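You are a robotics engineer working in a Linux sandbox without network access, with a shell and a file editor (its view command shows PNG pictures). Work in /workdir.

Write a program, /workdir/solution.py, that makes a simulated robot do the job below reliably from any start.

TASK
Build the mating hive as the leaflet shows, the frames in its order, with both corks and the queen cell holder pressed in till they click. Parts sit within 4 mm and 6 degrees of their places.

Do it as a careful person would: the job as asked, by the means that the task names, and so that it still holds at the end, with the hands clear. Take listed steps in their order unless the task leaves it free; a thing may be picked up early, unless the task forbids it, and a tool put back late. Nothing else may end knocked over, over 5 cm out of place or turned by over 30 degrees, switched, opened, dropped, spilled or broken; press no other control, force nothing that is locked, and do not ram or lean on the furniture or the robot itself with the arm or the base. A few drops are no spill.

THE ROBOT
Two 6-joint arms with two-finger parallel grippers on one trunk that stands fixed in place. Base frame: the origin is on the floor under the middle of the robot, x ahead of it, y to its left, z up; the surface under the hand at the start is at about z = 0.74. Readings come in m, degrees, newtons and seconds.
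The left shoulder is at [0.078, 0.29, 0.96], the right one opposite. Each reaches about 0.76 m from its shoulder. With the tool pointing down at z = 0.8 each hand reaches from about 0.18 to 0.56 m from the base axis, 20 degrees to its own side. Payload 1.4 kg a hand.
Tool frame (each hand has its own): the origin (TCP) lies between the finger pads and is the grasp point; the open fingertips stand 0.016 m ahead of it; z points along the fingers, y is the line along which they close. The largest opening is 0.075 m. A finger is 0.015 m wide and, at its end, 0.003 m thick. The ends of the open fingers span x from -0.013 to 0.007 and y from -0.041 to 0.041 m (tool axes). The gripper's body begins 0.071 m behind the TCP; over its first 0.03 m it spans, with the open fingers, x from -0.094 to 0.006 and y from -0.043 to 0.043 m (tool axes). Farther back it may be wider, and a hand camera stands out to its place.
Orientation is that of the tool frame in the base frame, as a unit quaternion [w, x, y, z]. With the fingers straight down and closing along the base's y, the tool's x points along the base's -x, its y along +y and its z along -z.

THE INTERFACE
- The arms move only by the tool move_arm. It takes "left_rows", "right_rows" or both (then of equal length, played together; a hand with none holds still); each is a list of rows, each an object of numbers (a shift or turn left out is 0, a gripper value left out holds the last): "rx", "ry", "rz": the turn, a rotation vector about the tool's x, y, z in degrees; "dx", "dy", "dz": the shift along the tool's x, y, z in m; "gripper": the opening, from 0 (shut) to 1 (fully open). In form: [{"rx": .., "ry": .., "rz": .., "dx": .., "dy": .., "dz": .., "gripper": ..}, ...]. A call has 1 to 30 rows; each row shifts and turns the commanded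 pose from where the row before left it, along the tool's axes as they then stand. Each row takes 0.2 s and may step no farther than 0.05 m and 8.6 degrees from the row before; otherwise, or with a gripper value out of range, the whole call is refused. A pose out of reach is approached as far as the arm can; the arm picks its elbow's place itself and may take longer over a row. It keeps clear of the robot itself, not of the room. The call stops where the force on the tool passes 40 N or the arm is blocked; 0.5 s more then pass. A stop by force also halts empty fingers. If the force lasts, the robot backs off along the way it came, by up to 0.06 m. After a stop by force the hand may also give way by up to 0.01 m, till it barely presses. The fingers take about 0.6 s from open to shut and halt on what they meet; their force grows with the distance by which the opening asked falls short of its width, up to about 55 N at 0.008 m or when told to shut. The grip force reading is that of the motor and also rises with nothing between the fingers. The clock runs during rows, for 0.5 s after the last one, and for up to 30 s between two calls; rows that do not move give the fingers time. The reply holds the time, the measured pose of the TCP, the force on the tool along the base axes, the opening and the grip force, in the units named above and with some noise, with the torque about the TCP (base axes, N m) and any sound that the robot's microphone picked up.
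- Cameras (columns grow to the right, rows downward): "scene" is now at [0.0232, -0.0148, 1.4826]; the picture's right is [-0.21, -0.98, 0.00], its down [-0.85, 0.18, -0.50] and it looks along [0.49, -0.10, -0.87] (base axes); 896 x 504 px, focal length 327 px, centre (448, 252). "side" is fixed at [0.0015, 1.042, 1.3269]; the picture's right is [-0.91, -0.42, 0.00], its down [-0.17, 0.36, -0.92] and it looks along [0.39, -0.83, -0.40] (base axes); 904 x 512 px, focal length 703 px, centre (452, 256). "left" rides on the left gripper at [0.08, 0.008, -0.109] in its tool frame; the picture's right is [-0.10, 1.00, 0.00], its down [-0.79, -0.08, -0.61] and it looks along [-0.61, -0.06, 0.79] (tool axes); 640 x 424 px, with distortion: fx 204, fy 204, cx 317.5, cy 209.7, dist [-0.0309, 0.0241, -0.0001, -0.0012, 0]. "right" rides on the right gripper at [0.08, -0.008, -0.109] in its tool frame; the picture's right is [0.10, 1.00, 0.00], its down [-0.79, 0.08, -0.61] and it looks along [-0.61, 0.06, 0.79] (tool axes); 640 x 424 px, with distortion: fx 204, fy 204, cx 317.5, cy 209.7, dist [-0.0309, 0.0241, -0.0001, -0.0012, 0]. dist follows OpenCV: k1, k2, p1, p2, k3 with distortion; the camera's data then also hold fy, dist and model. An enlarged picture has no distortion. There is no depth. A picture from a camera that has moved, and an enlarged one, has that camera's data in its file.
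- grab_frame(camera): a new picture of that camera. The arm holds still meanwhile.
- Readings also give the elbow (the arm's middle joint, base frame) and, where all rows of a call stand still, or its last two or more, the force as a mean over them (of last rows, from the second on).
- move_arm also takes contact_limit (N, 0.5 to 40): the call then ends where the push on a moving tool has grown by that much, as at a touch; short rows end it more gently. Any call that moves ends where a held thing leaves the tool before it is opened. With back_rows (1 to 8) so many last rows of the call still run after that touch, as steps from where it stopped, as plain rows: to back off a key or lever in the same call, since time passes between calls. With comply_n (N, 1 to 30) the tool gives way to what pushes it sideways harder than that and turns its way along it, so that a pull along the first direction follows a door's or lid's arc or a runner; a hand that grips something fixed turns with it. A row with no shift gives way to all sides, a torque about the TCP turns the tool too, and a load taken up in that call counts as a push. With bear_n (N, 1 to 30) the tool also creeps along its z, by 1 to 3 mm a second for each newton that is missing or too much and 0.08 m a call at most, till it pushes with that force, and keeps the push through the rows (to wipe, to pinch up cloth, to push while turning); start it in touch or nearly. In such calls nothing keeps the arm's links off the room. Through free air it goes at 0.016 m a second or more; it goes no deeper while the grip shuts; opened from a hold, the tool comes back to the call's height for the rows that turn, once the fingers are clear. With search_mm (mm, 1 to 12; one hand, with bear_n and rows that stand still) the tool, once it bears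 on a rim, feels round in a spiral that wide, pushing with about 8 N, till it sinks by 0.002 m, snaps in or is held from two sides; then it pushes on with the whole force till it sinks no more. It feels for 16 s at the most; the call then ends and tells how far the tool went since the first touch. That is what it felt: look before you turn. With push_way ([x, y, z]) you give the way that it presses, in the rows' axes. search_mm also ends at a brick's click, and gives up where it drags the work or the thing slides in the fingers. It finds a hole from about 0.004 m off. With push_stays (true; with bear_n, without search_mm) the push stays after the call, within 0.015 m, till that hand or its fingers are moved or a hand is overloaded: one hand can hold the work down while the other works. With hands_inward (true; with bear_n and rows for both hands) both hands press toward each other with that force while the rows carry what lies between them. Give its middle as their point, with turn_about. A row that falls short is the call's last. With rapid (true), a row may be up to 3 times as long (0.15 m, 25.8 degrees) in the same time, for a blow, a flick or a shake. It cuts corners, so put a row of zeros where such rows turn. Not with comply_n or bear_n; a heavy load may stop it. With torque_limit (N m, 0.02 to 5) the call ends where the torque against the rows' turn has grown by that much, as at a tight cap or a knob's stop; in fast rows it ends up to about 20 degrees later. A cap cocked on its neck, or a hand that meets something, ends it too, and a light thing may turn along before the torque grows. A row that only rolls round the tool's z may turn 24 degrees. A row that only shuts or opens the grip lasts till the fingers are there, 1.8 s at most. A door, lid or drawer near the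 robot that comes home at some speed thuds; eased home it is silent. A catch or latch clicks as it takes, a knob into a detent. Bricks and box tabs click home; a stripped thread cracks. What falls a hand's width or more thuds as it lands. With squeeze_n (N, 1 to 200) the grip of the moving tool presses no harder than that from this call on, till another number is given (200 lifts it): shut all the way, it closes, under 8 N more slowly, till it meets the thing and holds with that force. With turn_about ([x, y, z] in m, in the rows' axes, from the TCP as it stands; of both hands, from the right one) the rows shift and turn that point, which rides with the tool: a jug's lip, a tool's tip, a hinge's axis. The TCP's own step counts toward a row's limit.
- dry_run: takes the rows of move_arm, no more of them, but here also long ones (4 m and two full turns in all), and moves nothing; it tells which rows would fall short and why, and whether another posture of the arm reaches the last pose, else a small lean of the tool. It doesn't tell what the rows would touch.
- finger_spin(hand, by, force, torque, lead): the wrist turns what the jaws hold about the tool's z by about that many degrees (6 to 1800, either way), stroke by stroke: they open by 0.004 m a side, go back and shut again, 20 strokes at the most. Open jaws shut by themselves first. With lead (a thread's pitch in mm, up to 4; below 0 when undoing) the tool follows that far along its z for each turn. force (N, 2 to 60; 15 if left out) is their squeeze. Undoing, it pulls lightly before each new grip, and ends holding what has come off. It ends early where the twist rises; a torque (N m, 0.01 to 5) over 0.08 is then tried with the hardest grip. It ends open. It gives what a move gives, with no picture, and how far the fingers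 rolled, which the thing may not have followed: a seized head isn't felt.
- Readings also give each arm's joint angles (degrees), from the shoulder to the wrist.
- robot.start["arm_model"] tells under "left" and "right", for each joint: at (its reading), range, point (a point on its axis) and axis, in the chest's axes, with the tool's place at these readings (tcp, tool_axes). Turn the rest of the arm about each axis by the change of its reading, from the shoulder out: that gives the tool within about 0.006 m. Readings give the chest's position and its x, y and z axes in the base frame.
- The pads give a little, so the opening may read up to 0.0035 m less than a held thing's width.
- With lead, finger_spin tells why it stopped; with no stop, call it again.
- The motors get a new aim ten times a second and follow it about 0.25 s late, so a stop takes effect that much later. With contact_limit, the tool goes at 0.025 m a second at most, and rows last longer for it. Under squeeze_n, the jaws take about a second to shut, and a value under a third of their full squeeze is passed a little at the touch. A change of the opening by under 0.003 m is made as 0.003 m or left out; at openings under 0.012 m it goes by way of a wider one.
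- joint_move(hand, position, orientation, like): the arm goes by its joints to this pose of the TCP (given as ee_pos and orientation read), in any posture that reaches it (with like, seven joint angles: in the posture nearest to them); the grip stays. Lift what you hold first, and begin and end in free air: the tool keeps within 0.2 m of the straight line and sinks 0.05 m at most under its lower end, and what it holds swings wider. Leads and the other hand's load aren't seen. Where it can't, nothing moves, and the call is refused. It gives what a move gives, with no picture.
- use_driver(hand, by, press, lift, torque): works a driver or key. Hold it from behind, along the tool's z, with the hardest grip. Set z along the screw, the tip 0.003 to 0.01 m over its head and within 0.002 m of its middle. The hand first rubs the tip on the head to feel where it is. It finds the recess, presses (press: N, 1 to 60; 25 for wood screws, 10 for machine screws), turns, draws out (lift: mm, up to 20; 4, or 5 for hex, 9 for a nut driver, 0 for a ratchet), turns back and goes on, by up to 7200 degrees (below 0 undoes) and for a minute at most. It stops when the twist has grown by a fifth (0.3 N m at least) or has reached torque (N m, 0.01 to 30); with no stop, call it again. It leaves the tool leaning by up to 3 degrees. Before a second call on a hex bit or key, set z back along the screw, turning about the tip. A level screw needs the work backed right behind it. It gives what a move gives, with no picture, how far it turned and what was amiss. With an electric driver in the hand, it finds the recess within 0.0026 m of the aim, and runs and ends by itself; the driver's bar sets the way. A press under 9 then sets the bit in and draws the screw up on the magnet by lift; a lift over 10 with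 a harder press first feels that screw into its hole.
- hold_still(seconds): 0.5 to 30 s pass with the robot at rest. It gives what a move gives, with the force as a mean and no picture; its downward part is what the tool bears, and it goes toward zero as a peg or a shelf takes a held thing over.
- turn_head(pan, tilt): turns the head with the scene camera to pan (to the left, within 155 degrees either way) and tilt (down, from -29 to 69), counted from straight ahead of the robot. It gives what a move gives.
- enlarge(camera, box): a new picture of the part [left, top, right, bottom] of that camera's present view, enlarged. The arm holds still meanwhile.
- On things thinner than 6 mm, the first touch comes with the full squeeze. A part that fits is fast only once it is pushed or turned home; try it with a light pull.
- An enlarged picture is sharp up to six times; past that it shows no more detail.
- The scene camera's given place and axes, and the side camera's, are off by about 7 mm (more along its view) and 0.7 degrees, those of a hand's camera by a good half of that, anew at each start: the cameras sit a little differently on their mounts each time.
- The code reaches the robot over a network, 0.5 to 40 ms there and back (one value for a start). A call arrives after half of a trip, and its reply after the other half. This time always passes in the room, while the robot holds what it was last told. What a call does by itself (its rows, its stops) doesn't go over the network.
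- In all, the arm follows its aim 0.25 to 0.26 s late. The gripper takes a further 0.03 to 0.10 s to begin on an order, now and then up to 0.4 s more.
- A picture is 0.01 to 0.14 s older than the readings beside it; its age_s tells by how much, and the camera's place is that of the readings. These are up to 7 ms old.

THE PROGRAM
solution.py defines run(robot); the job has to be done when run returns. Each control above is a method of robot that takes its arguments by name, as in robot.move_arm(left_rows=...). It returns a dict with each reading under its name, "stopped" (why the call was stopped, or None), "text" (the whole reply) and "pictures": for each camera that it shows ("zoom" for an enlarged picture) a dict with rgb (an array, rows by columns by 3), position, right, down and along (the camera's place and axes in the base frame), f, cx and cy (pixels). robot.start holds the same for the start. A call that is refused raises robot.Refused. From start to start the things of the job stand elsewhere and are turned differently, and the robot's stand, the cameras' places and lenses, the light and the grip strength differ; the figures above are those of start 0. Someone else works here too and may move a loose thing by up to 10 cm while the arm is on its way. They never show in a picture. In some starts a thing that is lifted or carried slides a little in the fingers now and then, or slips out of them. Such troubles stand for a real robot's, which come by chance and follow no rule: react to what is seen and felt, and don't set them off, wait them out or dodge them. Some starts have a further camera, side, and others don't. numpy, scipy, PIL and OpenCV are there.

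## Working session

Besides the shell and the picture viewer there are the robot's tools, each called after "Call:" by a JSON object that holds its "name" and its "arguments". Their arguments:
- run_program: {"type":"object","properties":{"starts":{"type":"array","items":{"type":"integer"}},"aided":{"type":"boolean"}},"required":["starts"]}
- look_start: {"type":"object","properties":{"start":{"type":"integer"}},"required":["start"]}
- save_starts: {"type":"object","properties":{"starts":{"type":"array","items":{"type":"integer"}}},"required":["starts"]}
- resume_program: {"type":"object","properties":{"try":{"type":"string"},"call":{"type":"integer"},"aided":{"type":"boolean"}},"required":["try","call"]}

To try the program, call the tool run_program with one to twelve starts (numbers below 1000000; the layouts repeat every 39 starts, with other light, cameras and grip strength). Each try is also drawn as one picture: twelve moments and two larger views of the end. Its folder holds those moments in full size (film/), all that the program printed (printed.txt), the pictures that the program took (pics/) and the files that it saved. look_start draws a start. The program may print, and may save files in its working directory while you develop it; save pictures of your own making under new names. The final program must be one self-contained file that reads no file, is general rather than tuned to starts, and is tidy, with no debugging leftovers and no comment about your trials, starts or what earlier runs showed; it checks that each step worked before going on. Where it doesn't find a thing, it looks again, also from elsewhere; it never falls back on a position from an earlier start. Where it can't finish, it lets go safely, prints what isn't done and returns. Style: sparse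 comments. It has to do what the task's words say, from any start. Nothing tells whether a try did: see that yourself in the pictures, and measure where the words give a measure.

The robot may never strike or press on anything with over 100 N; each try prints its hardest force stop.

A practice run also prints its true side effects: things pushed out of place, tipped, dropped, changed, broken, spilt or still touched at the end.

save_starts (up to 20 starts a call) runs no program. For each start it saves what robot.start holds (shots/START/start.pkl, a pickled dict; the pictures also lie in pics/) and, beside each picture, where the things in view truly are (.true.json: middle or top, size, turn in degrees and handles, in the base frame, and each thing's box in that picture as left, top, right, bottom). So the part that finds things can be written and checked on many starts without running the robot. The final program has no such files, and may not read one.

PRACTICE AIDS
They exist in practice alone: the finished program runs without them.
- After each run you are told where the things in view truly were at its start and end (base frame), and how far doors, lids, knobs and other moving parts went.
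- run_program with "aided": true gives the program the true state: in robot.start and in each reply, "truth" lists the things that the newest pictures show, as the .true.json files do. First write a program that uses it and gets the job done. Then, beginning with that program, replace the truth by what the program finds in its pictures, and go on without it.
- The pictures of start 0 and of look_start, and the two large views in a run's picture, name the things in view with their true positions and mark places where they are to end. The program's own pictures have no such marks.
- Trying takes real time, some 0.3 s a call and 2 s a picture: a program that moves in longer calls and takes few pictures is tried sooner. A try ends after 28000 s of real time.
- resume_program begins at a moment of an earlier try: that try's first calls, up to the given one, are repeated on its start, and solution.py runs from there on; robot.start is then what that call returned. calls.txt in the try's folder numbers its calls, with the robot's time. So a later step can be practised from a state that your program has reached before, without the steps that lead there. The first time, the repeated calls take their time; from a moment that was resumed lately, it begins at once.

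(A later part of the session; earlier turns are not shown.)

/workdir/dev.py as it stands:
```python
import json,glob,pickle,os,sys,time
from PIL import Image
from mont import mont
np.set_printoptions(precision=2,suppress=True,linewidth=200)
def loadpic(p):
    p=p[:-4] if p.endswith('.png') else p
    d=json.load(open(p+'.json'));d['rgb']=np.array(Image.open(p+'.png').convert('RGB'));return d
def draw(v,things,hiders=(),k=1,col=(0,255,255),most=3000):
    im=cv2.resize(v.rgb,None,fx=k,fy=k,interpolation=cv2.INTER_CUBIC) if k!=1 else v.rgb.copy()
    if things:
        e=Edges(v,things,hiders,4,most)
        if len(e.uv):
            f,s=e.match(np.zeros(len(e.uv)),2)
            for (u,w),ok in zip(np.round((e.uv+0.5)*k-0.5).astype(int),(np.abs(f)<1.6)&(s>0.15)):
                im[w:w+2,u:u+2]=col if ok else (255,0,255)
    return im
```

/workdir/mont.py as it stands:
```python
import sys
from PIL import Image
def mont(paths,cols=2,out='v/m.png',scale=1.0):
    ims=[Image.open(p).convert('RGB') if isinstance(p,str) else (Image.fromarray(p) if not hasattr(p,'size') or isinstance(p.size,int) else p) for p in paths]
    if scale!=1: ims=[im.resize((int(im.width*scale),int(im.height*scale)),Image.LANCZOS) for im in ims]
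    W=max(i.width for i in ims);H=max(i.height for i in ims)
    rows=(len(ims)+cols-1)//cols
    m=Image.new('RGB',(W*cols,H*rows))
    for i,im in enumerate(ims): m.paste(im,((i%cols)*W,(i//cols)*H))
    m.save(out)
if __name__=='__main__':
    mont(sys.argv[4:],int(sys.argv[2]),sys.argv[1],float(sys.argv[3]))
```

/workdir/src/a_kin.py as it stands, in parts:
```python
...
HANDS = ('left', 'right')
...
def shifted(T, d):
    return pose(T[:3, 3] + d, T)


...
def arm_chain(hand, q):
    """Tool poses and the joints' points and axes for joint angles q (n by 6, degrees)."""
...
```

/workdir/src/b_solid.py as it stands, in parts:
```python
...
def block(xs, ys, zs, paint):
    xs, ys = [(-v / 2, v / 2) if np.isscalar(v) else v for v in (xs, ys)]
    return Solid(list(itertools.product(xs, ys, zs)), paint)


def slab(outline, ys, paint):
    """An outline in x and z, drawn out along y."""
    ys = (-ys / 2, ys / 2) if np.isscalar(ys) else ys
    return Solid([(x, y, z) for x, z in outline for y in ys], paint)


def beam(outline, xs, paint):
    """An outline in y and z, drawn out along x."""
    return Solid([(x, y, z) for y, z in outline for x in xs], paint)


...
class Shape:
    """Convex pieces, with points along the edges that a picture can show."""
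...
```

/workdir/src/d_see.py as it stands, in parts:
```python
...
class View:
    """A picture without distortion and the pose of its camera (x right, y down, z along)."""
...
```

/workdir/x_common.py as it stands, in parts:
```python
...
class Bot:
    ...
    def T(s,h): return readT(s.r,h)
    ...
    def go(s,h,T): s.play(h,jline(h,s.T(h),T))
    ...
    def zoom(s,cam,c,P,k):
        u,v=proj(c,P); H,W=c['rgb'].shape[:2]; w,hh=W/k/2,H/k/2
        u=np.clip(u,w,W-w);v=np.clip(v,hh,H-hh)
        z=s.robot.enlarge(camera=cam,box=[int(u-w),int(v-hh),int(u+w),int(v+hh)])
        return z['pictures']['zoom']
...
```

```bash
cd /workdir
cat > x4.py <<'E'
def run(robot):
    b=Bot(robot)
    for h in HANDS:
        b.go(h,shifted(b.T(h),Z*max(0,1.0-b.T(h)[2,3])))
        b.go(h,arm_chain(h,np.array([-85,-10,75,85,90,0.]))[0][0])
    b.r=robot.turn_head(pan=-8,tilt=57)
    for top in (84,249):
        for left in (0,296,592):
            robot.enlarge(camera='scene',box=[left,top,left+304,top+171])
E
cat src/a_kin.py x_common.py x4.py > solution.py; python3 -c "
exec(open('src/a_kin.py').read())
for h in HANDS: print(arm_chain(h,np.array([-85,-10,75,85,90,0.]))[0][0].round(3))"
```

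```text
[[-0.075 -0.996  0.044  0.082]
 [-0.863  0.087  0.498  0.552]
 [-0.5    0.    -0.866  1.148]
 [ 0.     0.     0.     1.   ]]
[[-0.075  0.996  0.044  0.082]
 [ 0.863  0.087 -0.498 -0.552]
 [-0.5    0.    -0.866  1.148]
 [ 0.     0.     0.     1.   ]]
```

Call:
{"name": "run_program", "arguments": {"starts": [0,1,2,3,4,5,6,7,8,9], "aided": true}}

```text
start 0: the program ran to its end; ended at 10 s after 11 calls; force stops 0; side effects: none; picture: runs/007_start0/film.png
truly, at the start (base frame, m): side wall middle [0.623, 0.151, 0.794], turned -88.0 degrees; side wall middle [0.671, 0.153, 0.794], turned -88.0 degrees; entrance wall middle [0.571, 0.088, 0.794], turned -88.0 degrees; entrance slide middle [0.391, -0.379, 0.744], turned -140.0 degrees; vent wall middle [0.567, 0.212, 0.794], turned -88.0 degrees; vent slide middle [0.316, -0.211, 0.744], turned -149.0 degrees; frame feeder middle [0.402, 0.154, 0.792], turned -92.0 degrees; honey frame middle [0.406, 0.262, 0.792], turned -92.0 degrees; dark comb frame middle [0.399, 0.082, 0.792], turned -92.0 degrees; dark comb frame middle [0.408, 0.334, 0.792], turned -92.0 degrees; dark comb frame middle [0.403, 0.19, 0.792], turned -92.0 degrees; honey frame middle [0.4, 0.118, 0.792], turned -92.0 degrees; wax sheet frame middle [0.407, 0.298, 0.792], turned -92.0 degrees; dummy board middle [0.404, 0.226, 0.792], turned -92.0 degrees; crown board middle [0.387, -0.598, 0.753], turned 98.0 degrees; hive roof middle [0.572, -0.547, 0.776], turned -90.0 degrees
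truly, at the end (base frame, m): side wall middle [0.623, 0.151, 0.794], turned -88.0 degrees; side wall middle [0.671, 0.153, 0.794], turned -88.0 degrees; entrance wall middle [0.571, 0.088, 0.794], turned -88.0 degrees; entrance slide middle [0.391, -0.379, 0.744], turned -140.0 degrees; vent wall middle [0.567, 0.212, 0.794], turned -88.0 degrees; vent slide middle [0.316, -0.211, 0.744], turned -149.0 degrees; frame feeder middle [0.402, 0.154, 0.792], turned -92.0 degrees; honey frame middle [0.406, 0.262, 0.792], turned -92.0 degrees; dark comb frame middle [0.399, 0.082, 0.792], turned -92.0 degrees; dark comb frame middle [0.408, 0.334, 0.792], turned -92.0 degrees; dark comb frame middle [0.403, 0.19, 0.792], turned -92.0 degrees; honey frame middle [0.4, 0.118, 0.792], turned -92.0 degrees; wax sheet frame middle [0.407, 0.298, 0.792], turned -92.0 degrees; dummy board middle [0.404, 0.226, 0.792], turned -92.0 degrees; crown board middle [0.387, -0.598, 0.753], turned 98.0 degrees; hive roof middle [0.572, -0.547, 0.776], turned -90.0 degrees
left err mm [-0.   0.2  0. ] deg [-0.11  0.    0.  ] F [0.1, 0.0, 0.7] t 0.8
left err mm [-0.5  2.1  2. ] deg [0.1  0.02 0.22] F [-0.2, -1.8, -3.8] t 4.2
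right err mm [ 0.1  0.1 -0.6] deg [ 0.11 -0.11  0.  ] F [-3.0, -1.2, -2.1] t 4.9
right err mm [0.8 1.  0.6] deg [-0.2   0.11 -0.16] F [-0.1, 1.5, -2.7] t 8.6

start 1: the program ran to its end; ended at 10 s after 11 calls; force stops 0; side effects: none; picture: runs/007_start1/film.png
truly, at the start (base frame, m): side wall middle [0.465, 0.095, 0.794], turned -89.0 degrees; side wall middle [0.513, 0.096, 0.794], turned -89.0 degrees; entrance wall middle [0.413, 0.032, 0.794], turned -89.0 degrees; entrance slide middle [0.215, -0.097, 0.744], turned -80.0 degrees; vent wall middle [0.411, 0.156, 0.794], turned -89.0 degrees; vent slide middle [0.33, -0.117, 0.751], turned 43.0 degrees; frame feeder middle [0.286, 0.299, 0.78], turned -80.0 degrees; honey frame middle [0.29, 0.176, 0.792], turned -90.0 degrees; dark comb frame middle [0.29, -0.004, 0.792], turned -90.0 degrees; dark comb frame middle [0.29, 0.248, 0.792], turned -90.0 degrees; dark comb frame middle [0.29, 0.104, 0.792], turned -90.0 degrees; honey frame middle [0.29, 0.032, 0.792], turned -90.0 degrees; wax sheet frame middle [0.29, 0.212, 0.792], turned -90.0 degrees; dummy board middle [0.29, 0.14, 0.792], turned -90.0 degrees; crown board middle [0.252, -0.548, 0.753], turned -81.0 degrees; hive roof middle [0.534, -0.577, 0.776], turned -30.0 degrees
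truly, at the end (base frame, m): side wall middle [0.465, 0.095, 0.794], turned -89.0 degrees; side wall middle [0.513, 0.096, 0.794], turned -89.0 degrees; entrance wall middle [0.413, 0.032, 0.794], turned -89.0 degrees; entrance slide middle [0.215, -0.097, 0.744], turned -80.0 degrees; vent wall middle [0.411, 0.156, 0.794], turned -89.0 degrees; vent slide middle [0.33, -0.117, 0.751], turned 43.0 degrees; frame feeder middle [0.286, 0.299, 0.78], turned -80.0 degrees; honey frame middle [0.29, 0.176, 0.792], turned -90.0 degrees; dark comb frame middle [0.29, -0.004, 0.792], turned -90.0 degrees; dark comb frame middle [0.29, 0.248, 0.792], turned -90.0 degrees; dark comb frame middle [0.29, 0.104, 0.792], turned -90.0 degrees; honey frame middle [0.29, 0.032, 0.792], turned -90.0 degrees; wax sheet frame middle [0.29, 0.212, 0.792], turned -90.0 degrees; dummy board middle [0.29, 0.14, 0.792], turned -90.0 degrees; crown board middle [0.252, -0.548, 0.753], turned -81.0 degrees; hive roof middle [0.534, -0.577, 0.776], turned -30.0 degrees
left err mm [-0.2  0.3 -0.6] deg [-0.    0.   -0.11] F [-2.7, 0.8, -2.5] t 0.8
left err mm [-0.   0.3  1.7] deg [0.44 0.1  0.5 ] F [-0.2, -2.7, -3.5] t 4.0
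right err mm [-0.6 -0.6 -0.5] deg [ 0. -0.  0.] F [-0.8, -0.7, -1.0] t 4.8
right err mm [-0.8 -0.6 -0.5] deg [ 0.13  0.11 -0.24] F [0.4, -1.3, -2.3] t 8.1

start 2: the program ran to its end; ended at 10 s after 11 calls; force stops 0; side effects: none; picture: runs/007_start2/film.png
truly, at the start (base frame, m): side wall middle [0.553, 0.175, 0.794], turned -97.0 degrees; side wall middle [0.6, 0.169, 0.794], turned -97.0 degrees; entrance wall middle [0.492, 0.12, 0.794], turned -97.0 degrees; entrance slide middle [0.256, -0.014, 0.744], turned -124.0 degrees; vent wall middle [0.507, 0.243, 0.794], turned -97.0 degrees; vent slide middle [0.268, -0.244, 0.744], turned -86.0 degrees; frame feeder middle [0.347, 0.142, 0.792], turned -88.0 degrees; honey frame middle [0.344, 0.25, 0.792], turned -88.0 degrees; dark comb frame middle [0.35, 0.07, 0.792], turned -88.0 degrees; dark comb frame middle [0.342, 0.322, 0.792], turned -88.0 degrees; dark comb frame middle [0.346, 0.178, 0.792], turned -88.0 degrees; honey frame middle [0.349, 0.106, 0.792], turned -88.0 degrees; wax sheet frame middle [0.343, 0.286, 0.792], turned -88.0 degrees; dummy board middle [0.345, 0.214, 0.792], turned -88.0 degrees; crown board middle [0.363, -0.475, 0.753], turned -105.0 degrees; hive roof middle [0.637, -0.534, 0.776], turned -43.0 degrees
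truly, at the end (base frame, m): side wall middle [0.553, 0.175, 0.794], turned -97.0 degrees; side wall middle [0.6, 0.169, 0.794], turned -97.0 degrees; entrance wall middle [0.492, 0.12, 0.794], turned -97.0 degrees; entrance slide middle [0.256, -0.014, 0.744], turned -124.0 degrees; vent wall middle [0.507, 0.243, 0.794], turned -97.0 degrees; vent slide middle [0.268, -0.244, 0.744], turned -86.0 degrees; frame feeder middle [0.347, 0.142, 0.792], turned -88.0 degrees; honey frame middle [0.344, 0.25, 0.792], turned -88.0 degrees; dark comb frame middle [0.35, 0.07, 0.792], turned -88.0 degrees; dark comb frame middle [0.342, 0.322, 0.792], turned -88.0 degrees; dark comb frame middle [0.346, 0.178, 0.792], turned -88.0 degrees; honey frame middle [0.349, 0.106, 0.792], turned -88.0 degrees; wax sheet frame middle [0.343, 0.286, 0.792], turned -88.0 degrees; dummy board middle [0.345, 0.214, 0.792], turned -88.0 degrees; crown board middle [0.363, -0.475, 0.753], turned -105.0 degrees; hive roof middle [0.637, -0.534, 0.776], turned -43.0 degrees
left err mm [-0.   0.4 -0.2] deg [-0. -0.  0.] F [-2.3, 0.7, -0.7] t 0.8
left err mm [ 0.5  1.4 -1.6] deg [-0.21  0.07  0.06] F [0.6, 1.6, 0.8] t 3.7
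right err mm [0.3 0.3 0. ] deg [0.11 0.   0.12] F [-2.6, -3.0, -3.0] t 4.4
right err mm [-0.3  0.9  1.8] deg [-0.1   0.02 -0.22] F [0.4, 1.2, -3.3] t 8.6

start 3: the program ran to its end; ended at 10 s after 11 calls; force stops 0; side effects: none; picture: runs/007_start3/film.png
truly, at the start (base frame, m): side wall middle [0.465, 0.172, 0.794], turned -99.0 degrees; side wall middle [0.513, 0.165, 0.794], turned -99.0 degrees; entrance wall middle [0.402, 0.119, 0.794], turned -99.0 degrees; entrance slide middle [0.331, -0.093, 0.744], turned 82.0 degrees; vent wall middle [0.422, 0.242, 0.794], turned -99.0 degrees; vent slide middle [0.205, -0.252, 0.744], turned -3.0 degrees; frame feeder middle [0.264, 0.148, 0.792], turned -95.0 degrees; honey frame middle [0.273, 0.256, 0.792], turned -95.0 degrees; dark comb frame middle [0.259, 0.076, 0.792], turned -95.0 degrees; dark comb frame middle [0.279, 0.327, 0.792], turned -95.0 degrees; dark comb frame middle [0.267, 0.184, 0.792], turned -95.0 degrees; honey frame middle [0.262, 0.112, 0.792], turned -95.0 degrees; wax sheet frame middle [0.276, 0.291, 0.792], turned -95.0 degrees; dummy board middle [0.27, 0.22, 0.792], turned -95.0 degrees; crown board middle [0.298, -0.483, 0.753], turned -90.0 degrees; hive roof middle [0.536, -0.485, 0.776], turned -174.0 degrees
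truly, at the end (base frame, m): side wall middle [0.465, 0.172, 0.794], turned -99.0 degrees; side wall middle [0.513, 0.165, 0.794], turned -99.0 degrees; entrance wall middle [0.402, 0.119, 0.794], turned -99.0 degrees; entrance slide middle [0.331, -0.093, 0.744], turned 82.0 degrees; vent wall middle [0.422, 0.242, 0.794], turned -99.0 degrees; vent slide middle [0.205, -0.252, 0.744], turned -3.0 degrees; frame feeder middle [0.264, 0.148, 0.792], turned -95.0 degrees; honey frame middle [0.273, 0.256, 0.792], turned -95.0 degrees; dark comb frame middle [0.259, 0.076, 0.792], turned -95.0 degrees; dark comb frame middle [0.279, 0.327, 0.792], turned -95.0 degrees; dark comb frame middle [0.267, 0.184, 0.792], turned -95.0 degrees; honey frame middle [0.262, 0.112, 0.792], turned -95.0 degrees; wax sheet frame middle [0.276, 0.291, 0.792], turned -95.0 degrees; dummy board middle [0.27, 0.22, 0.792], turned -95.0 degrees; crown board middle [0.298, -0.483, 0.753], turned -90.0 degrees; hive roof middle [0.536, -0.485, 0.776], turned -174.0 degrees
left err mm [-0.4  0.6 -1.8] deg [-0.   -0.    0.11] F [0.2, -0.2, -3.0] t 0.8
left err mm [0.2 2.9 2.3] deg [ 0.11 -0.16  0.26] F [0.7, -1.1, -2.4] t 3.7
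right err mm [-0.3 -0.4  0.8] deg [0.11 0.   0.11] F [-1.9, -2.9, -2.0] t 4.4
right err mm [ 1.4 -0.2 -1.1] deg [-0.35  0.02 -0.48] F [0.1, -0.9, -0.9] t 8.3

start 4: the program ran to its end; ended at 9 s after 11 calls; force stops 0; side effects: none; picture: runs/007_start4/film.png
truly, at the start (base frame, m): side wall middle [0.45, 0.074, 0.794], turned -103.0 degrees; side wall middle [0.497, 0.063, 0.794], turned -103.0 degrees; entrance wall middle [0.385, 0.025, 0.794], turned -103.0 degrees; entrance slide middle [0.304, -0.155, 0.758], turned 140.0 degrees; vent wall middle [0.411, 0.146, 0.794], turned -103.0 degrees; vent slide middle [0.262, -0.222, 0.759], turned 23.0 degrees; frame feeder middle [0.256, 0.039, 0.792], turned -90.0 degrees; honey frame middle [0.257, 0.147, 0.792], turned -90.0 degrees; dark comb frame middle [0.256, -0.033, 0.792], turned -90.0 degrees; dark comb frame middle [0.257, 0.219, 0.792], turned -90.0 degrees; dark comb frame middle [0.256, 0.075, 0.792], turned -90.0 degrees; honey frame middle [0.256, 0.003, 0.792], turned -90.0 degrees; wax sheet frame middle [0.257, 0.183, 0.792], turned -90.0 degrees; dummy board middle [0.257, 0.111, 0.792], turned -90.0 degrees; crown board middle [0.25, -0.569, 0.753], turned -89.0 degrees; hive roof middle [0.614, -0.581, 0.776], turned -22.0 degrees
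truly, at the end (base frame, m): side wall middle [0.45, 0.074, 0.794], turned -103.0 degrees; side wall middle [0.497, 0.063, 0.794], turned -103.0 degrees; entrance wall middle [0.385, 0.025, 0.794], turned -103.0 degrees; entrance slide middle [0.304, -0.155, 0.758], turned 140.0 degrees; vent wall middle [0.411, 0.146, 0.794], turned -103.0 degrees; vent slide middle [0.262, -0.222, 0.759], turned 23.0 degrees; frame feeder middle [0.256, 0.039, 0.792], turned -90.0 degrees; honey frame middle [0.257, 0.147, 0.792], turned -90.0 degrees; dark comb frame middle [0.256, -0.033, 0.792], turned -90.0 degrees; dark comb frame middle [0.257, 0.219, 0.792], turned -90.0 degrees; dark comb frame middle [0.256, 0.075, 0.792], turned -90.0 degrees; honey frame middle [0.256, 0.003, 0.792], turned -90.0 degrees; wax sheet frame middle [0.257, 0.183, 0.792], turned -90.0 degrees; dummy board middle [0.257, 0.111, 0.792], turned -90.0 degrees; crown board middle [0.25, -0.569, 0.753], turned -89.0 degrees; hive roof middle [0.614, -0.581, 0.776], turned -22.0 degrees
left err mm [-0.   0.2  0.1] deg [0. 0. 0.] F [-0.9, -0.2, -0.1] t 0.8
left err mm [ 1.9  1.2 -1.6] deg [-0.07 -0.29  0.14] F [0.8, -0.7, -1.7] t 4.3
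right err mm [0. 0. 0.] deg [-0. -0. -0.] F [1.2, 0.1, 0.3] t 5.0
right err mm [-0.9 -1.6 -2.5] deg [-0.2   0.07 -0.32] F [0.9, -1.4, 2.5] t 8.2

start 5: the program ran to its end; ended at 10 s after 11 calls; force stops 0; side effects: none; picture: runs/007_start5/film.png
truly, at the start (base frame, m): side wall middle [0.563, 0.022, 0.794], turned -85.0 degrees; side wall middle [0.61, 0.026, 0.794], turned -85.0 degrees; entrance wall middle [0.514, -0.045, 0.794], turned -85.0 degrees; entrance slide middle [0.366, -0.405, 0.744], turned 178.0 degrees; vent wall middle [0.504, 0.079, 0.794], turned -85.0 degrees; vent slide middle [0.268, -0.361, 0.744], turned -78.0 degrees; frame feeder middle [0.243, -0.043, 0.78], turned -9.0 degrees; honey frame middle [0.348, 0.129, 0.792], turned -87.0 degrees; dark comb frame middle [0.358, -0.051, 0.792], turned -87.0 degrees; dark comb frame middle [0.344, 0.2, 0.792], turned -87.0 degrees; dark comb frame middle [0.352, 0.057, 0.792], turned -87.0 degrees; honey frame middle [0.356, -0.015, 0.792], turned -87.0 degrees; wax sheet frame middle [0.346, 0.164, 0.792], turned -87.0 degrees; dummy board middle [0.35, 0.093, 0.792], turned -87.0 degrees; crown board middle [0.384, -0.614, 0.753], turned -80.0 degrees; hive roof middle [0.649, -0.726, 0.776], turned 48.0 degrees
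truly, at the end (base frame, m): side wall middle [0.563, 0.022, 0.794], turned -85.0 degrees; side wall middle [0.61, 0.026, 0.794], turned -85.0 degrees; entrance wall middle [0.514, -0.045, 0.794], turned -85.0 degrees; entrance slide middle [0.366, -0.405, 0.744], turned 178.0 degrees; vent wall middle [0.504, 0.079, 0.794], turned -85.0 degrees; vent slide middle [0.268, -0.361, 0.744], turned -78.0 degrees; frame feeder middle [0.243, -0.043, 0.78], turned -9.0 degrees; honey frame middle [0.348, 0.129, 0.792], turned -87.0 degrees; dark comb frame middle [0.358, -0.051, 0.792], turned -87.0 degrees; dark comb frame middle [0.344, 0.2, 0.792], turned -87.0 degrees; dark comb frame middle [0.352, 0.057, 0.792], turned -87.0 degrees; honey frame middle [0.356, -0.015, 0.792], turned -87.0 degrees; wax sheet frame middle [0.346, 0.164, 0.792], turned -87.0 degrees; dummy board middle [0.35, 0.093, 0.792], turned -87.0 degrees; crown board middle [0.384, -0.614, 0.753], turned -80.0 degrees; hive roof middle [0.649, -0.726, 0.776], turned 48.0 degrees
left err mm [ 0.3 -0.2 -0.7] deg [-0. -0. -0.] F [-1.5, 1.2, -1.6] t 0.8
left err mm [ 1.6  1.8 -1.4] deg [ 0.18 -0.36  0.04] F [0.9, 0.5, 0.3] t 4.7
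right err mm [ 0.3 -0.3  0. ] deg [ 0.   -0.11 -0.11] F [-3.1, -0.6, -2.7] t 5.4
right err mm [ 0.3 -0.4  1.7] deg [-0.29  0.38 -0.07] F [0.0, -0.9, -2.2] t 8.3

start 6: the program ran to its end; ended at 10 s after 11 calls; force stops 0; side effects: none; picture: runs/007_start6/film.png
truly, at the start (base frame, m): side wall middle [0.622, 0.108, 0.794], turned -102.0 degrees; side wall middle [0.669, 0.099, 0.794], turned -102.0 degrees; entrance wall middle [0.556, 0.059, 0.794], turned -102.0 degrees; entrance slide middle [0.4, -0.387, 0.744], turned 164.0 degrees; vent wall middle [0.582, 0.18, 0.794], turned -102.0 degrees; vent slide middle [0.37, -0.21, 0.744], turned -179.0 degrees; frame feeder middle [0.432, 0.097, 0.792], turned -84.0 degrees; honey frame middle [0.42, 0.204, 0.792], turned -84.0 degrees; dark comb frame middle [0.44, 0.025, 0.792], turned -84.0 degrees; dark comb frame middle [0.412, 0.276, 0.792], turned -84.0 degrees; dark comb frame middle [0.428, 0.133, 0.792], turned -84.0 degrees; honey frame middle [0.436, 0.061, 0.792], turned -84.0 degrees; wax sheet frame middle [0.416, 0.24, 0.792], turned -84.0 degrees; dummy board middle [0.424, 0.168, 0.792], turned -84.0 degrees; crown board middle [0.423, -0.566, 0.753], turned -82.0 degrees; hive roof middle [0.638, -0.573, 0.776], turned -92.0 degrees
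truly, at the end (base frame, m): side wall middle [0.622, 0.108, 0.794], turned -102.0 degrees; side wall middle [0.669, 0.099, 0.794], turned -102.0 degrees; entrance wall middle [0.556, 0.059, 0.794], turned -102.0 degrees; entrance slide middle [0.4, -0.387, 0.744], turned 164.0 degrees; vent wall middle [0.582, 0.18, 0.794], turned -102.0 degrees; vent slide middle [0.37, -0.21, 0.744], turned -179.0 degrees; frame feeder middle [0.432, 0.097, 0.792], turned -84.0 degrees; honey frame middle [0.42, 0.204, 0.792], turned -84.0 degrees; dark comb frame middle [0.44, 0.025, 0.792], turned -84.0 degrees; dark comb frame middle [0.412, 0.276, 0.792], turned -84.0 degrees; dark comb frame middle [0.428, 0.133, 0.792], turned -84.0 degrees; honey frame middle [0.436, 0.061, 0.792], turned -84.0 degrees; wax sheet frame middle [0.416, 0.24, 0.792], turned -84.0 degrees; dummy board middle [0.424, 0.168, 0.792], turned -84.0 degrees; crown board middle [0.423, -0.566, 0.753], turned -82.0 degrees; hive roof middle [0.638, -0.573, 0.776], turned -92.0 degrees
left err mm [0.  0.1 0.1] deg [-0. -0. -0.] F [-1.2, 0.6, 0.3] t 0.8
left err mm [ 2.6 -1.4 -1.2] deg [ 0.02 -0.06  0.2 ] F [-0.1, 0.4, -0.3] t 3.9
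right err mm [ 0.  0. -0.] deg [ 0. -0. -0.] F [1.2, 0.1, 1.0] t 4.7
right err mm [ 1.6 -0.4  0.6] deg [ 0.14 -0.05 -0.2 ] F [-0.2, -0.7, 1.4] t 8.4

start 7: the program ran to its end; ended at 10 s after 11 calls; force stops 0; side effects: none; picture: runs/007_start7/film.png
truly, at the start (base frame, m): side wall middle [0.568, 0.146, 0.794], turned -95.0 degrees; side wall middle [0.615, 0.142, 0.794], turned -95.0 degrees; entrance wall middle [0.509, 0.089, 0.794], turned -95.0 degrees; entrance slide middle [0.406, -0.085, 0.755], turned -103.0 degrees; vent wall middle [0.519, 0.212, 0.794], turned -95.0 degrees; vent slide middle [0.648, -0.137, 0.744], turned -80.0 degrees; frame feeder middle [0.317, 0.096, 0.792], turned -88.0 degrees; honey frame middle [0.314, 0.204, 0.792], turned -88.0 degrees; dark comb frame middle [0.319, 0.025, 0.792], turned -88.0 degrees; dark comb frame middle [0.312, 0.276, 0.792], turned -88.0 degrees; dark comb frame middle [0.316, 0.132, 0.792], turned -88.0 degrees; honey frame middle [0.318, 0.06, 0.792], turned -88.0 degrees; wax sheet frame middle [0.313, 0.24, 0.792], turned -88.0 degrees; dummy board middle [0.315, 0.168, 0.792], turned -88.0 degrees; crown board middle [0.343, -0.492, 0.753], turned -94.0 degrees; hive roof middle [0.557, -0.518, 0.776], turned -95.0 degrees
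truly, at the end (base frame, m): side wall middle [0.568, 0.146, 0.794], turned -95.0 degrees; side wall middle [0.615, 0.142, 0.794], turned -95.0 degrees; entrance wall middle [0.509, 0.089, 0.794], turned -95.0 degrees; entrance slide middle [0.406, -0.085, 0.755], turned -103.0 degrees; vent wall middle [0.519, 0.212, 0.794], turned -95.0 degrees; vent slide middle [0.648, -0.137, 0.744], turned -80.0 degrees; frame feeder middle [0.317, 0.096, 0.792], turned -88.0 degrees; honey frame middle [0.314, 0.204, 0.792], turned -88.0 degrees; dark comb frame middle [0.319, 0.025, 0.792], turned -88.0 degrees; dark comb frame middle [0.312, 0.276, 0.792], turned -88.0 degrees; dark comb frame middle [0.316, 0.132, 0.792], turned -88.0 degrees; honey frame middle [0.318, 0.06, 0.792], turned -88.0 degrees; wax sheet frame middle [0.313, 0.24, 0.792], turned -88.0 degrees; dummy board middle [0.315, 0.168, 0.792], turned -88.0 degrees; crown board middle [0.343, -0.492, 0.753], turned -94.0 degrees; hive roof middle [0.557, -0.518, 0.776], turned -95.0 degrees
left err mm [-0.1  0.2 -0.9] deg [-0.12 -0.23  0.  ] F [-3.9, 2.7, -3.1] t 0.9
left err mm [-1.2 -0.5  1.8] deg [0.2  0.11 0.16] F [0.2, -2.8, -3.6] t 4.2
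right err mm [ 0.  -0.1  0. ] deg [ 0. -0.  0.] F [0.3, -0.1, -0.6] t 4.9
right err mm [ 0.2 -0.8 -1.3] deg [ 0.14 -0.01 -0.04] F [0.8, 0.9, -2.6] t 8.7

start 8: the program ran to its end; ended at 10 s after 11 calls; force stops 0; side effects: none; picture: runs/007_start8/film.png
truly, at the start (base frame, m): side wall middle [0.501, 0.172, 0.794], turned -82.0 degrees; side wall middle [0.548, 0.179, 0.794], turned -82.0 degrees; entrance wall middle [0.457, 0.102, 0.794], turned -82.0 degrees; entrance slide middle [0.212, -0.118, 0.744], turned -175.0 degrees; vent wall middle [0.439, 0.225, 0.794], turned -82.0 degrees; vent slide middle [0.567, -0.167, 0.744], turned 68.0 degrees; frame feeder middle [0.243, -0.007, 0.78], turned -89.0 degrees; honey frame middle [0.251, 0.245, 0.792], turned -89.0 degrees; dark comb frame middle [0.253, 0.065, 0.792], turned -89.0 degrees; dark comb frame middle [0.25, 0.317, 0.792], turned -89.0 degrees; dark comb frame middle [0.252, 0.173, 0.792], turned -89.0 degrees; honey frame middle [0.253, 0.101, 0.792], turned -89.0 degrees; wax sheet frame middle [0.25, 0.281, 0.792], turned -89.0 degrees; dummy board middle [0.251, 0.209, 0.792], turned -89.0 degrees; crown board middle [0.286, -0.506, 0.753], turned -76.0 degrees; hive roof middle [0.506, -0.492, 0.776], turned -78.0 degrees
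truly, at the end (base frame, m): side wall middle [0.501, 0.172, 0.794], turned -82.0 degrees; side wall middle [0.548, 0.179, 0.794], turned -82.0 degrees; entrance wall middle [0.457, 0.102, 0.794], turned -82.0 degrees; entrance slide middle [0.212, -0.118, 0.744], turned -175.0 degrees; vent wall middle [0.439, 0.225, 0.794], turned -82.0 degrees; vent slide middle [0.567, -0.167, 0.744], turned 68.0 degrees; frame feeder middle [0.243, -0.007, 0.78], turned -89.0 degrees; honey frame middle [0.251, 0.245, 0.792], turned -89.0 degrees; dark comb frame middle [0.253, 0.065, 0.792], turned -89.0 degrees; dark comb frame middle [0.25, 0.317, 0.792], turned -89.0 degrees; dark comb frame middle [0.252, 0.173, 0.792], turned -89.0 degrees; honey frame middle [0.253, 0.101, 0.792], turned -89.0 degrees; wax sheet frame middle [0.25, 0.281, 0.792], turned -89.0 degrees; dummy board middle [0.251, 0.209, 0.792], turned -89.0 degrees; crown board middle [0.286, -0.506, 0.753], turned -76.0 degrees; hive roof middle [0.506, -0.492, 0.776], turned -78.0 degrees
left err mm [ 0.5  0.1 -0.7] deg [-0.11 -0.11  0.11] F [-3.3, -0.1, -1.6] t 0.8
left err mm [0.5 2.6 0.1] deg [ 0.2  -0.04  0.12] F [1.1, -0.4, -2.8] t 3.7
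right err mm [0.3 0.  0. ] deg [ 0.11 -0.11  0.  ] F [-4.6, -2.6, -1.7] t 4.5
right err mm [-0.6 -2.1 -0.3] deg [-0.12  0.08  0.01] F [0.8, 1.4, -3.5] t 8.4

start 9: the program ran to its end; ended at 10 s after 11 calls; force stops 0; side effects: none; picture: runs/007_start9/film.png
truly, at the start (base frame, m): side wall middle [0.627, 0.099, 0.794], turned -81.0 degrees; side wall middle [0.674, 0.106, 0.794], turned -81.0 degrees; entrance wall middle [0.583, 0.029, 0.794], turned -81.0 degrees; entrance slide middle [0.385, -0.355, 0.744], turned 115.0 degrees; vent wall middle [0.564, 0.152, 0.794], turned -81.0 degrees; vent slide middle [0.345, -0.017, 0.744], turned -148.0 degrees; frame feeder middle [0.451, 0.076, 0.792], turned -90.0 degrees; honey frame middle [0.451, 0.184, 0.792], turned -90.0 degrees; dark comb frame middle [0.452, 0.004, 0.792], turned -90.0 degrees; dark comb frame middle [0.451, 0.256, 0.792], turned -90.0 degrees; dark comb frame middle [0.451, 0.112, 0.792], turned -90.0 degrees; honey frame middle [0.451, 0.04, 0.792], turned -90.0 degrees; wax sheet frame middle [0.451, 0.22, 0.792], turned -90.0 degrees; dummy board middle [0.451, 0.148, 0.792], turned -90.0 degrees; crown board middle [0.49, -0.553, 0.753], turned -76.0 degrees; hive roof middle [0.697, -0.564, 0.776], turned -86.0 degrees
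truly, at the end (base frame, m): side wall middle [0.627, 0.099, 0.794], turned -81.0 degrees; side wall middle [0.674, 0.106, 0.794], turned -81.0 degrees; entrance wall middle [0.583, 0.029, 0.794], turned -81.0 degrees; entrance slide middle [0.385, -0.355, 0.744], turned 115.0 degrees; vent wall middle [0.564, 0.152, 0.794], turned -81.0 degrees; vent slide middle [0.345, -0.017, 0.744], turned -148.0 degrees; frame feeder middle [0.451, 0.076, 0.792], turned -90.0 degrees; honey frame middle [0.451, 0.184, 0.792], turned -90.0 degrees; dark comb frame middle [0.452, 0.004, 0.792], turned -90.0 degrees; dark comb frame middle [0.451, 0.256, 0.792], turned -90.0 degrees; dark comb frame middle [0.451, 0.112, 0.792], turned -90.0 degrees; honey frame middle [0.451, 0.04, 0.792], turned -90.0 degrees; wax sheet frame middle [0.451, 0.22, 0.792], turned -90.0 degrees; dummy board middle [0.451, 0.148, 0.792], turned -90.0 degrees; crown board middle [0.49, -0.553, 0.753], turned -76.0 degrees; hive roof middle [0.697, -0.564, 0.776], turned -86.0 degrees
left err mm [-0.1  0.  -1.2] deg [-0.11 -0.11  0.  ] F [-3.7, 1.5, -2.4] t 0.8
left err mm [-2.8 -0.6  4.7] deg [0.36 0.18 0.52] F [-1.0, -0.5, -2.5] t 4.1
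right err mm [ 0.  0. -0.] deg [ 0. -0.  0.] F [-0.4, 0.3, 0.2] t 4.8
right err mm [-0.5 -0.2  0.8] deg [-0.09 -0.1  -0.03] F [-0.3, 0.7, -2.7] t 8.5
```

```bash
cd /workdir && cat > src/c_shapes.py <<'E'


BOTH = (1, -1)


def span(s, a, b):
    return s * a, s * b


def hive_shape():
    solids = [block(280, 144, (0, 24), 'oak'), block((140, 168), 100, (8, 24), 'yellow')]
    for sx, sy in itertools.product(BOTH, BOTH):
        for xs, ys in (((115, 136), (48, 68)), ((110, 115), (62.6, 68)), ((110, 115), (42, 51.4)),
                       ((115, 119.4), (42, 48)), ((130.6, 136), (42, 48))):
            solids.append(block(span(sx, *xs), span(sy, *ys), (24, 128), 'oak'))
    return Shape(solids)


def side_shape():
    solids = [block(228, 10, (0, 80), 'white')]
    for k in range(-4, 5):
        a, b = max(28 * k - 8.4, -114), min(28 * k + 8.4, 114)
        solids.append(slab([(a, 80), (b, 80), (b, 89.3), (b - (k < 4), 92), (a + (k > -4), 92), (a, 89.3)], 10, 'white'))
    return Shape(solids)


def end_shape(paint, half, low, high):
    solids = [block(95, 10, (high, 92), paint)] + [block(95, 10, (0, low), paint)] * (low > 0)
    for s in BOTH:
        solids += [block(span(s, half, 47.5), 10, (low, high), paint), block(span(s, 18.8, 24), (-9.6, -5), (0, 36), 'steel'),
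                   block(span(s, 14, 24), (-12.4, -9.6), (0, 36), 'steel')]
    return Shape(solids)


def slide_shape(paint):
    return Shape([block(36, 3, (0, 62), paint), block(13.8, (-18.5, -1.5), (46, 62), paint)])


def frame_shape(paint, body):
    return Shape([block(span(s, 51, 62), 10, (68, 80), paint) for s in BOTH] + body)


def comb_frame(paint, comb, thick):
    return frame_shape(paint, [block(102, 15, (68, 80), paint), block(88, 14.8, (0, 6), 'pine'), block(76, thick, (6, 68), comb)]
                       + [block(span(s, 38, 44), 14.8, (6, 68), 'pine') for s in BOTH])


def feeder_shape():
    return frame_shape('green', [block(78, 14, (0, 3), 'green')] + [
        b for s in BOTH for b in (block(span(s, 42, 51), 15, (68, 80), 'green'), block(84, span(s, 7, 10), (0, 80), 'green'),
                                  block(span(s, 39, 42), 14, (0, 80), 'green'))])


def rack_shape():
    solids = [block(128, 296, (0, 6.5), 'pine')]
    for s in BOTH:
        solids += [block(span(s, 52, 62), 296, (67, 80), 'pine')]
        solids += [block(span(s, 52, 62), span(t, 133, 148), (6.5, 67), 'pine') for t in BOTH]
        solids += [block(span(s, 52, 62), (36 * k - 9, 36 * k + 9), (80, 84), 'pine') for k in range(-3, 4)]
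    return Shape(solids)


def stand_shape():
    solids = [block(244, (-27, 117), (0, 8), 'pine')]
    for s, t in itertools.product(BOTH, BOTH):
        solids += [block((62 * s + 31 * u, 62 * s + 45 * u), span(t, 5.8, 12), (8, 29.5), 'pine') for u in BOTH]
        solids += [block(span(s, 50, 69), (y + 5.8 * t, y + 12 * t), (8, 29.5), 'pine') for y in (50, 98)]
    return Shape(solids)


def tray_shape():
    solids = [block(235, 44, (0, 8), 'pine'), block((-117.5, -67.5), 44, (8, 28), 'pine')]
    solids += [block((x - 16, x + 16), span(s, 1.8, 9), (8, 32), 'pine') for x in (40.5, 94.5) for s in BOTH]
    return Shape(solids, [peg(-92.5, 0, ((14.2, 27), (14.2, 28.05)), 'hole')])


def crown_shape():
    solids = [block(218, 124, (0, 6), 'pine')]
    for s in BOTH:
        solids += [block(span(s, 109, 130), 82, (0, 6), 'pine'), peg(42 * s, 0, ((13.6, 6), (13.6, 22)), 'knob'),
                   peg(42 * s, 0, ((18, 22), (18, 27)), 'knob')]
    return Shape(solids, [peg(x, 0, ((d, 1), (d, 6.05)), 'hole') for x, d in ((-84, 16), (0, 13.7), (84, 16))])


def roof_shape():
    return Shape([beam([(0, 53), (0, 48), (83 * s, 23), (83 * s, 18)], (-149, 149), 'slate') for s in BOTH]
                 + [block(297, 20, (48, 72), 'ridge'),
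                    beam([(-78, 0), (78, 0), (78, 19), (0, 48), (-78, 19)], (-144, 144), 'ridge')])


def cork_shape():
    return Shape([peg(0, 0, ((14, 0), (14, 5.8)), 'cork'), peg(0, 0, ((24, 5.8), (24, 20.8)), 'cork')])


def holder_shape():
    return Shape([peg(0, 0, ((21.6, 0), (21.6, 15.4)), 'orange'), peg(0, 0, ((12, -5.6), (12, 0)), 'orange'),
                  peg(0, 0, ((9.7, -5.6), (8, -18.6), (3, -23)), 'wax')])


def leaflet_shape():
    return Shape([beam([(0, 4), (1, 3), (146, 267), (145, 268)], (-210, 210), 'white')])


SHAPES = {
    'hive': hive_shape(), 'rack': rack_shape(), 'stand': stand_shape(), 'tray': tray_shape(), 'leaflet': leaflet_shape(),
    'side wall': side_shape(), 'entrance wall': end_shape('yellow', 13, 0, 8), 'vent wall': end_shape('green', 11, 14, 40),
    'entrance slide': slide_shape('red'), 'vent slide': slide_shape('blue'), 'feeder': feeder_shape(),
    'honey frame': comb_frame('yellow', 'wax', 18), 'dark frame': comb_frame('red', 'comb', 18),
    'wax frame': comb_frame('white', 'wax', 3),
    'dummy': frame_shape('blue', [block(102, 15, (68, 80), 'blue'), block(88, 8.6, (0, 68), 'blue')]),
    'crown board': crown_shape(), 'cork': cork_shape(), 'holder': holder_shape(), 'roof': roof_shape(),
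}
E
cat > dev2.py <<'E'
import glob
for f in sorted(glob.glob('src/[a-x]_*.py')): exec(compile(open(f).read(),f,'exec'))
exec(open('dev.py').read())
E
cat >> src/d_see.py <<'E'


def mosaic(pics):
    """One picture made of enlarged tiles of the same camera."""
    f = pics[0]['f']
    boxes = np.array([np.array([-p['cx'], -p['cy'], p['rgb'].shape[1] - p['cx'], p['rgb'].shape[0] - p['cy']]) * f / p['f'] for p in pics])
    low, high = np.ceil(boxes[:, :2].min(0)), np.floor(boxes[:, 2:].max(0))
    size = tuple(int(v) for v in high - low)
    rgb = np.zeros(size[::-1] + (3,), np.uint8)
    for p, box in zip(pics, boxes):
        k = f / p['f']
        M = np.column_stack([k * np.eye(2), box[:2] - low + (k - 1) / 2])
        cv2.warpAffine(p['rgb'], M, size, rgb, cv2.INTER_CUBIC, cv2.BORDER_TRANSPARENT)
    return View({**pics[0], 'rgb': rgb, 'cx': -low[0], 'cy': -low[1]})
E
cat > t_mos.py <<'E'
exec(open('dev2.py').read())
def mos(s,run='007'): return mosaic([loadpic(p) for p in sorted(glob.glob('runs/%s_start%d/pics/*zoom.png'%(run,s)))[:6]])
if __name__=='__main__':
    V=[mos(s) for s in range(10)]
    print([(v.size,round(v.f)) for v in V])
    mont([v.rgb for v in V[:8]],2,scale=0.37)
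E
python3 t_mos.py
```

```text
Traceback (most recent call last):
  File "/workdir/t_mos.py", line 1, in <module>
    exec(open('dev2.py').read())
    ~~~~^^^^^^^^^^^^^^^^^^^^^^^^
  File "<string>", line 2, in <module>
  File "src/c_shapes.py", line 106, in <module>
    'side wall': side_shape(), 'entrance wall': end_shape('yellow', 13, 0, 8), 'vent wall': end_shape('green', 11, 14, 40),
                                                ~~~~~~~~~^^^^^^^^^^^^^^^^^^^^
  File "src/c_shapes.py", line 28, in end_shape
    solids = [block(95, 10, (high, 92), paint)] + [block(95, 10, (0, low), paint)] * (low > 0)
                                                   ~~~~~^^^^^^^^^^^^^^^^^^^^^^^^^
  File "src/b_solid.py", line 42, in block
    return Solid(list(itertools.product(xs, ys, zs)), paint)
  File "src/b_solid.py", line 20, in __init__
    hull = ConvexHull(self.corners)
  File "scipy/spatial/_qhull.pyx", line 2492, in scipy.spatial._qhull.ConvexHull.__init__
  File "scipy/spatial/_qhull.pyx", line 356, in scipy.spatial._qhull._Qhull.__init__
scipy.spatial._qhull.QhullError: QH6154 Qhull precision error: Initial simplex is flat (facet 1 is coplanar with the interior point)

While executing:  | qhull i Qt
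Options selected for Qhull 2020.2.r 2020/08/31:
  run-id 590536349  incidence  Qtriangulate  _pre-merge  _zero-centrum
  _max-width 0.095  Error-roundoff 4.6e-17  _one-merge 3.2e-16
  _near-inside 1.6e-15  Visible-distance 9.2e-17  U-max-coplanar 9.2e-17
  Width-outside 1.8e-16  _wide-facet 5.5e-16  _maxoutside 3.7e-16

precision problems (corrected unless 'Q0' or an error)
      2 degenerate hyperplanes recomputed with gaussian elimination
      2 nearly singular or axis-parallel hyperplanes
      2 zero divisors during back substitute
      3 zero divisors during gaussian elimination

The input to qhull appears to be less than 3 dimensional, or a
computation has overflowed.

Qhull could not construct a clearly convex simplex from points:
- p1(v4): -0.048 -0.005     0
- p2(v3): -0.048 0.005     0
- p4(v2): 0.048 -0.005     0
- p0(v1): -0.048 -0.005     0

The center point is coplanar with a facet, or a vertex is coplanar
with a neighboring facet.  The maximum round off error for
computing distances is 4.6e-17.  The center point, facets and distances
to the center point are as follows:

center point -0.02375  -0.0025        0

facet p2 p4 p0 distance=    0
facet p1 p4 p0 distance= -0.0025
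facet p1 p2 p0 distance= -0.024
facet p1 p2 p4 distance=    0

These points either have a maximum or minimum x-coordinate, or
they maximize the determinant for k coordinates.  Trial points
are first selected from points that maximize a coordinate.

The min and max coordinates for each dimension are:
  0:   -0.0475    0.0475  difference= 0.095
  1:    -0.005     0.005  difference= 0.01
  2:         0         0  difference=    0

If the input should be full dimensional, you have several options that
may determine an initial simplex:
  - use 'QJ'  to joggle the input and make it full dimensional
  - use 'QbB' to scale the points to the unit cube
  - use 'QR0' to randomly rotate the input for different maximum points
  - use 'Qs'  to search all points for the initial simplex
  - use 'En'  to specify a maximum roundoff error less than 4.6e-17.
  - trace execution with 'T3' to see the determinant for each point.

If the input is lower dimensional:
  - use 'QJ' to joggle the input and make it full dimensional
  - use 'Qbk:0Bk:0' to delete coordinate k from the input.  You should
    pick the coordinate with the least range.  The hull will have the
    correct topology.
  - determine the flat containing the points, rotate the points
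    into a coordinate plane, and delete the other coordinates.
  - add one or more points to make the input full dimensional.
```

View /workdir/v/m.png

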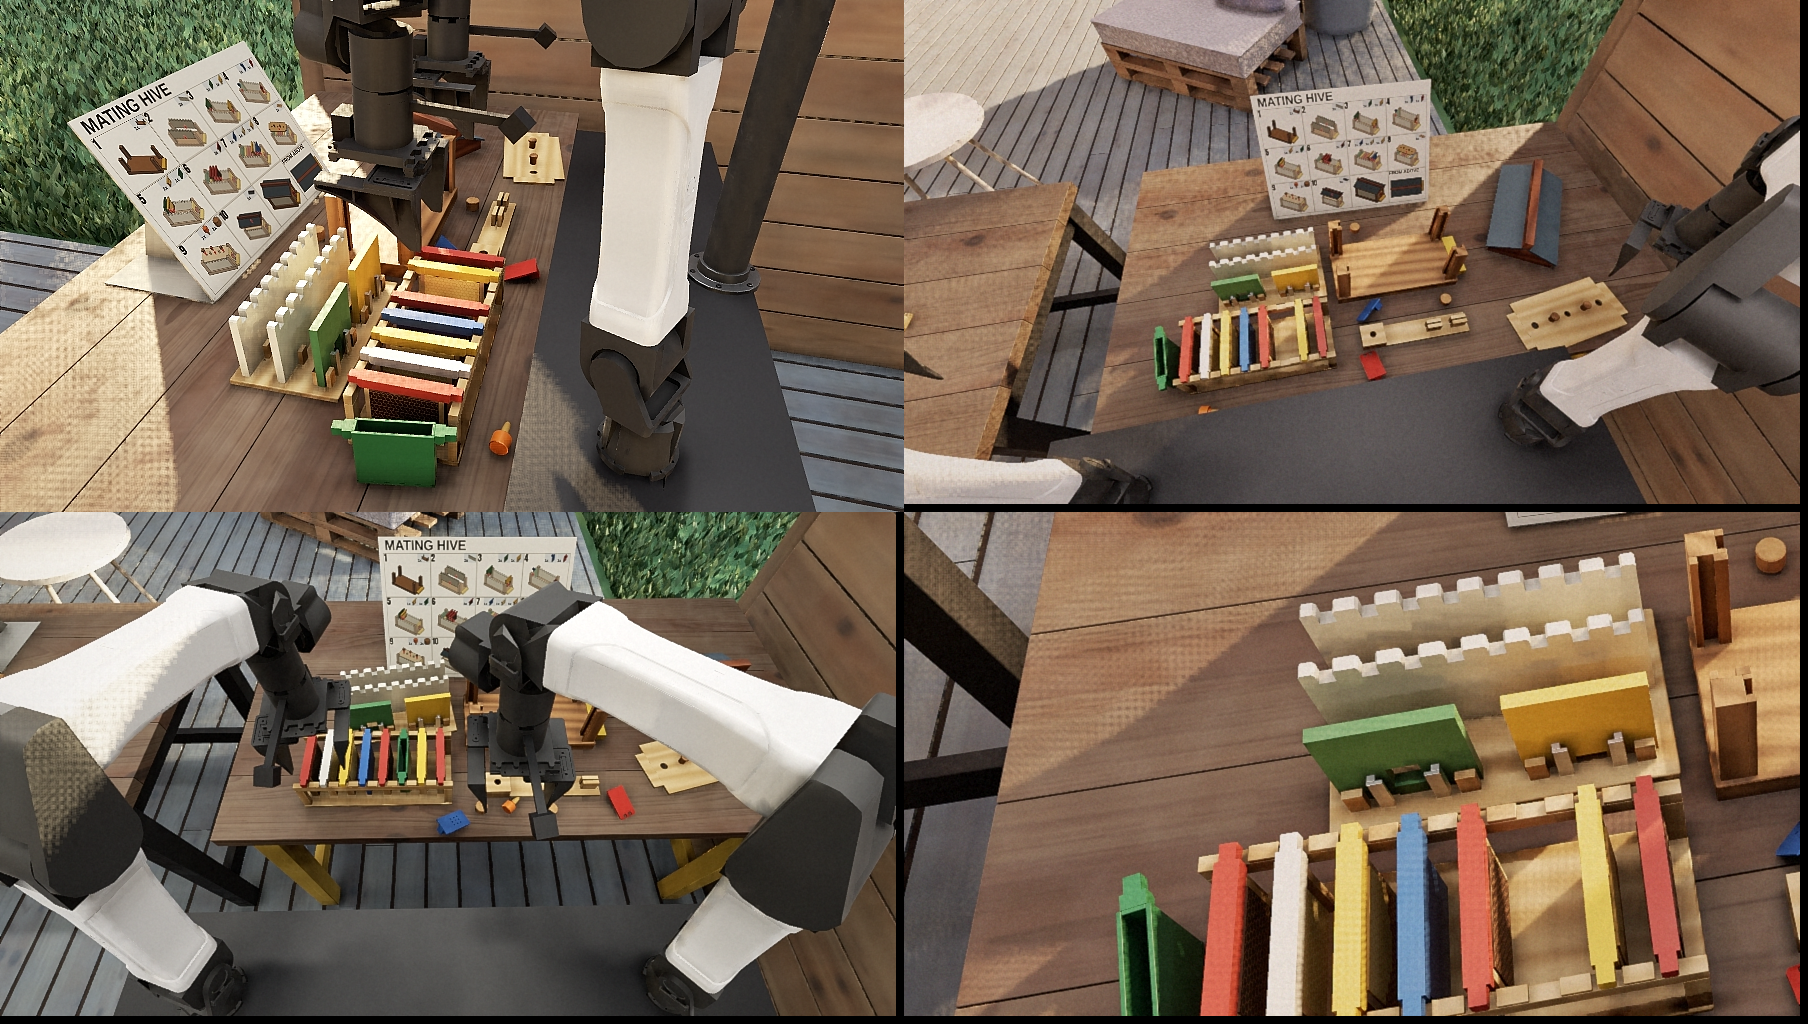

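```bash
cd /workdir && python3 - <<'E'
s=open('src/c_shapes.py').read()
s=s.replace("solids = [block(95, 10, (high, 92), paint)] + [block(95, 10, (0, low), paint)] * (low > 0)","solids = [block(95, 10, zs, paint) for zs in ((0, low), (high, 92)) if zs[1] > 0]")
open('src/c_shapes.py','w').write(s)
E
python3 t_mos.py 2>&1 | tail -5
```

```text
[(array([2640,  990]), 964), (array([2640,  990]), 1040), (array([2640,  990]), 1130), (array([2640,  990]), 967), (array([2640,  990]), 891), (array([2640,  990]), 1202), (array([2640,  990]), 1003), (array([2640,  990]), 1230), (array([2640,  990]), 1203), (array([2640,  990]), 1183)]
```

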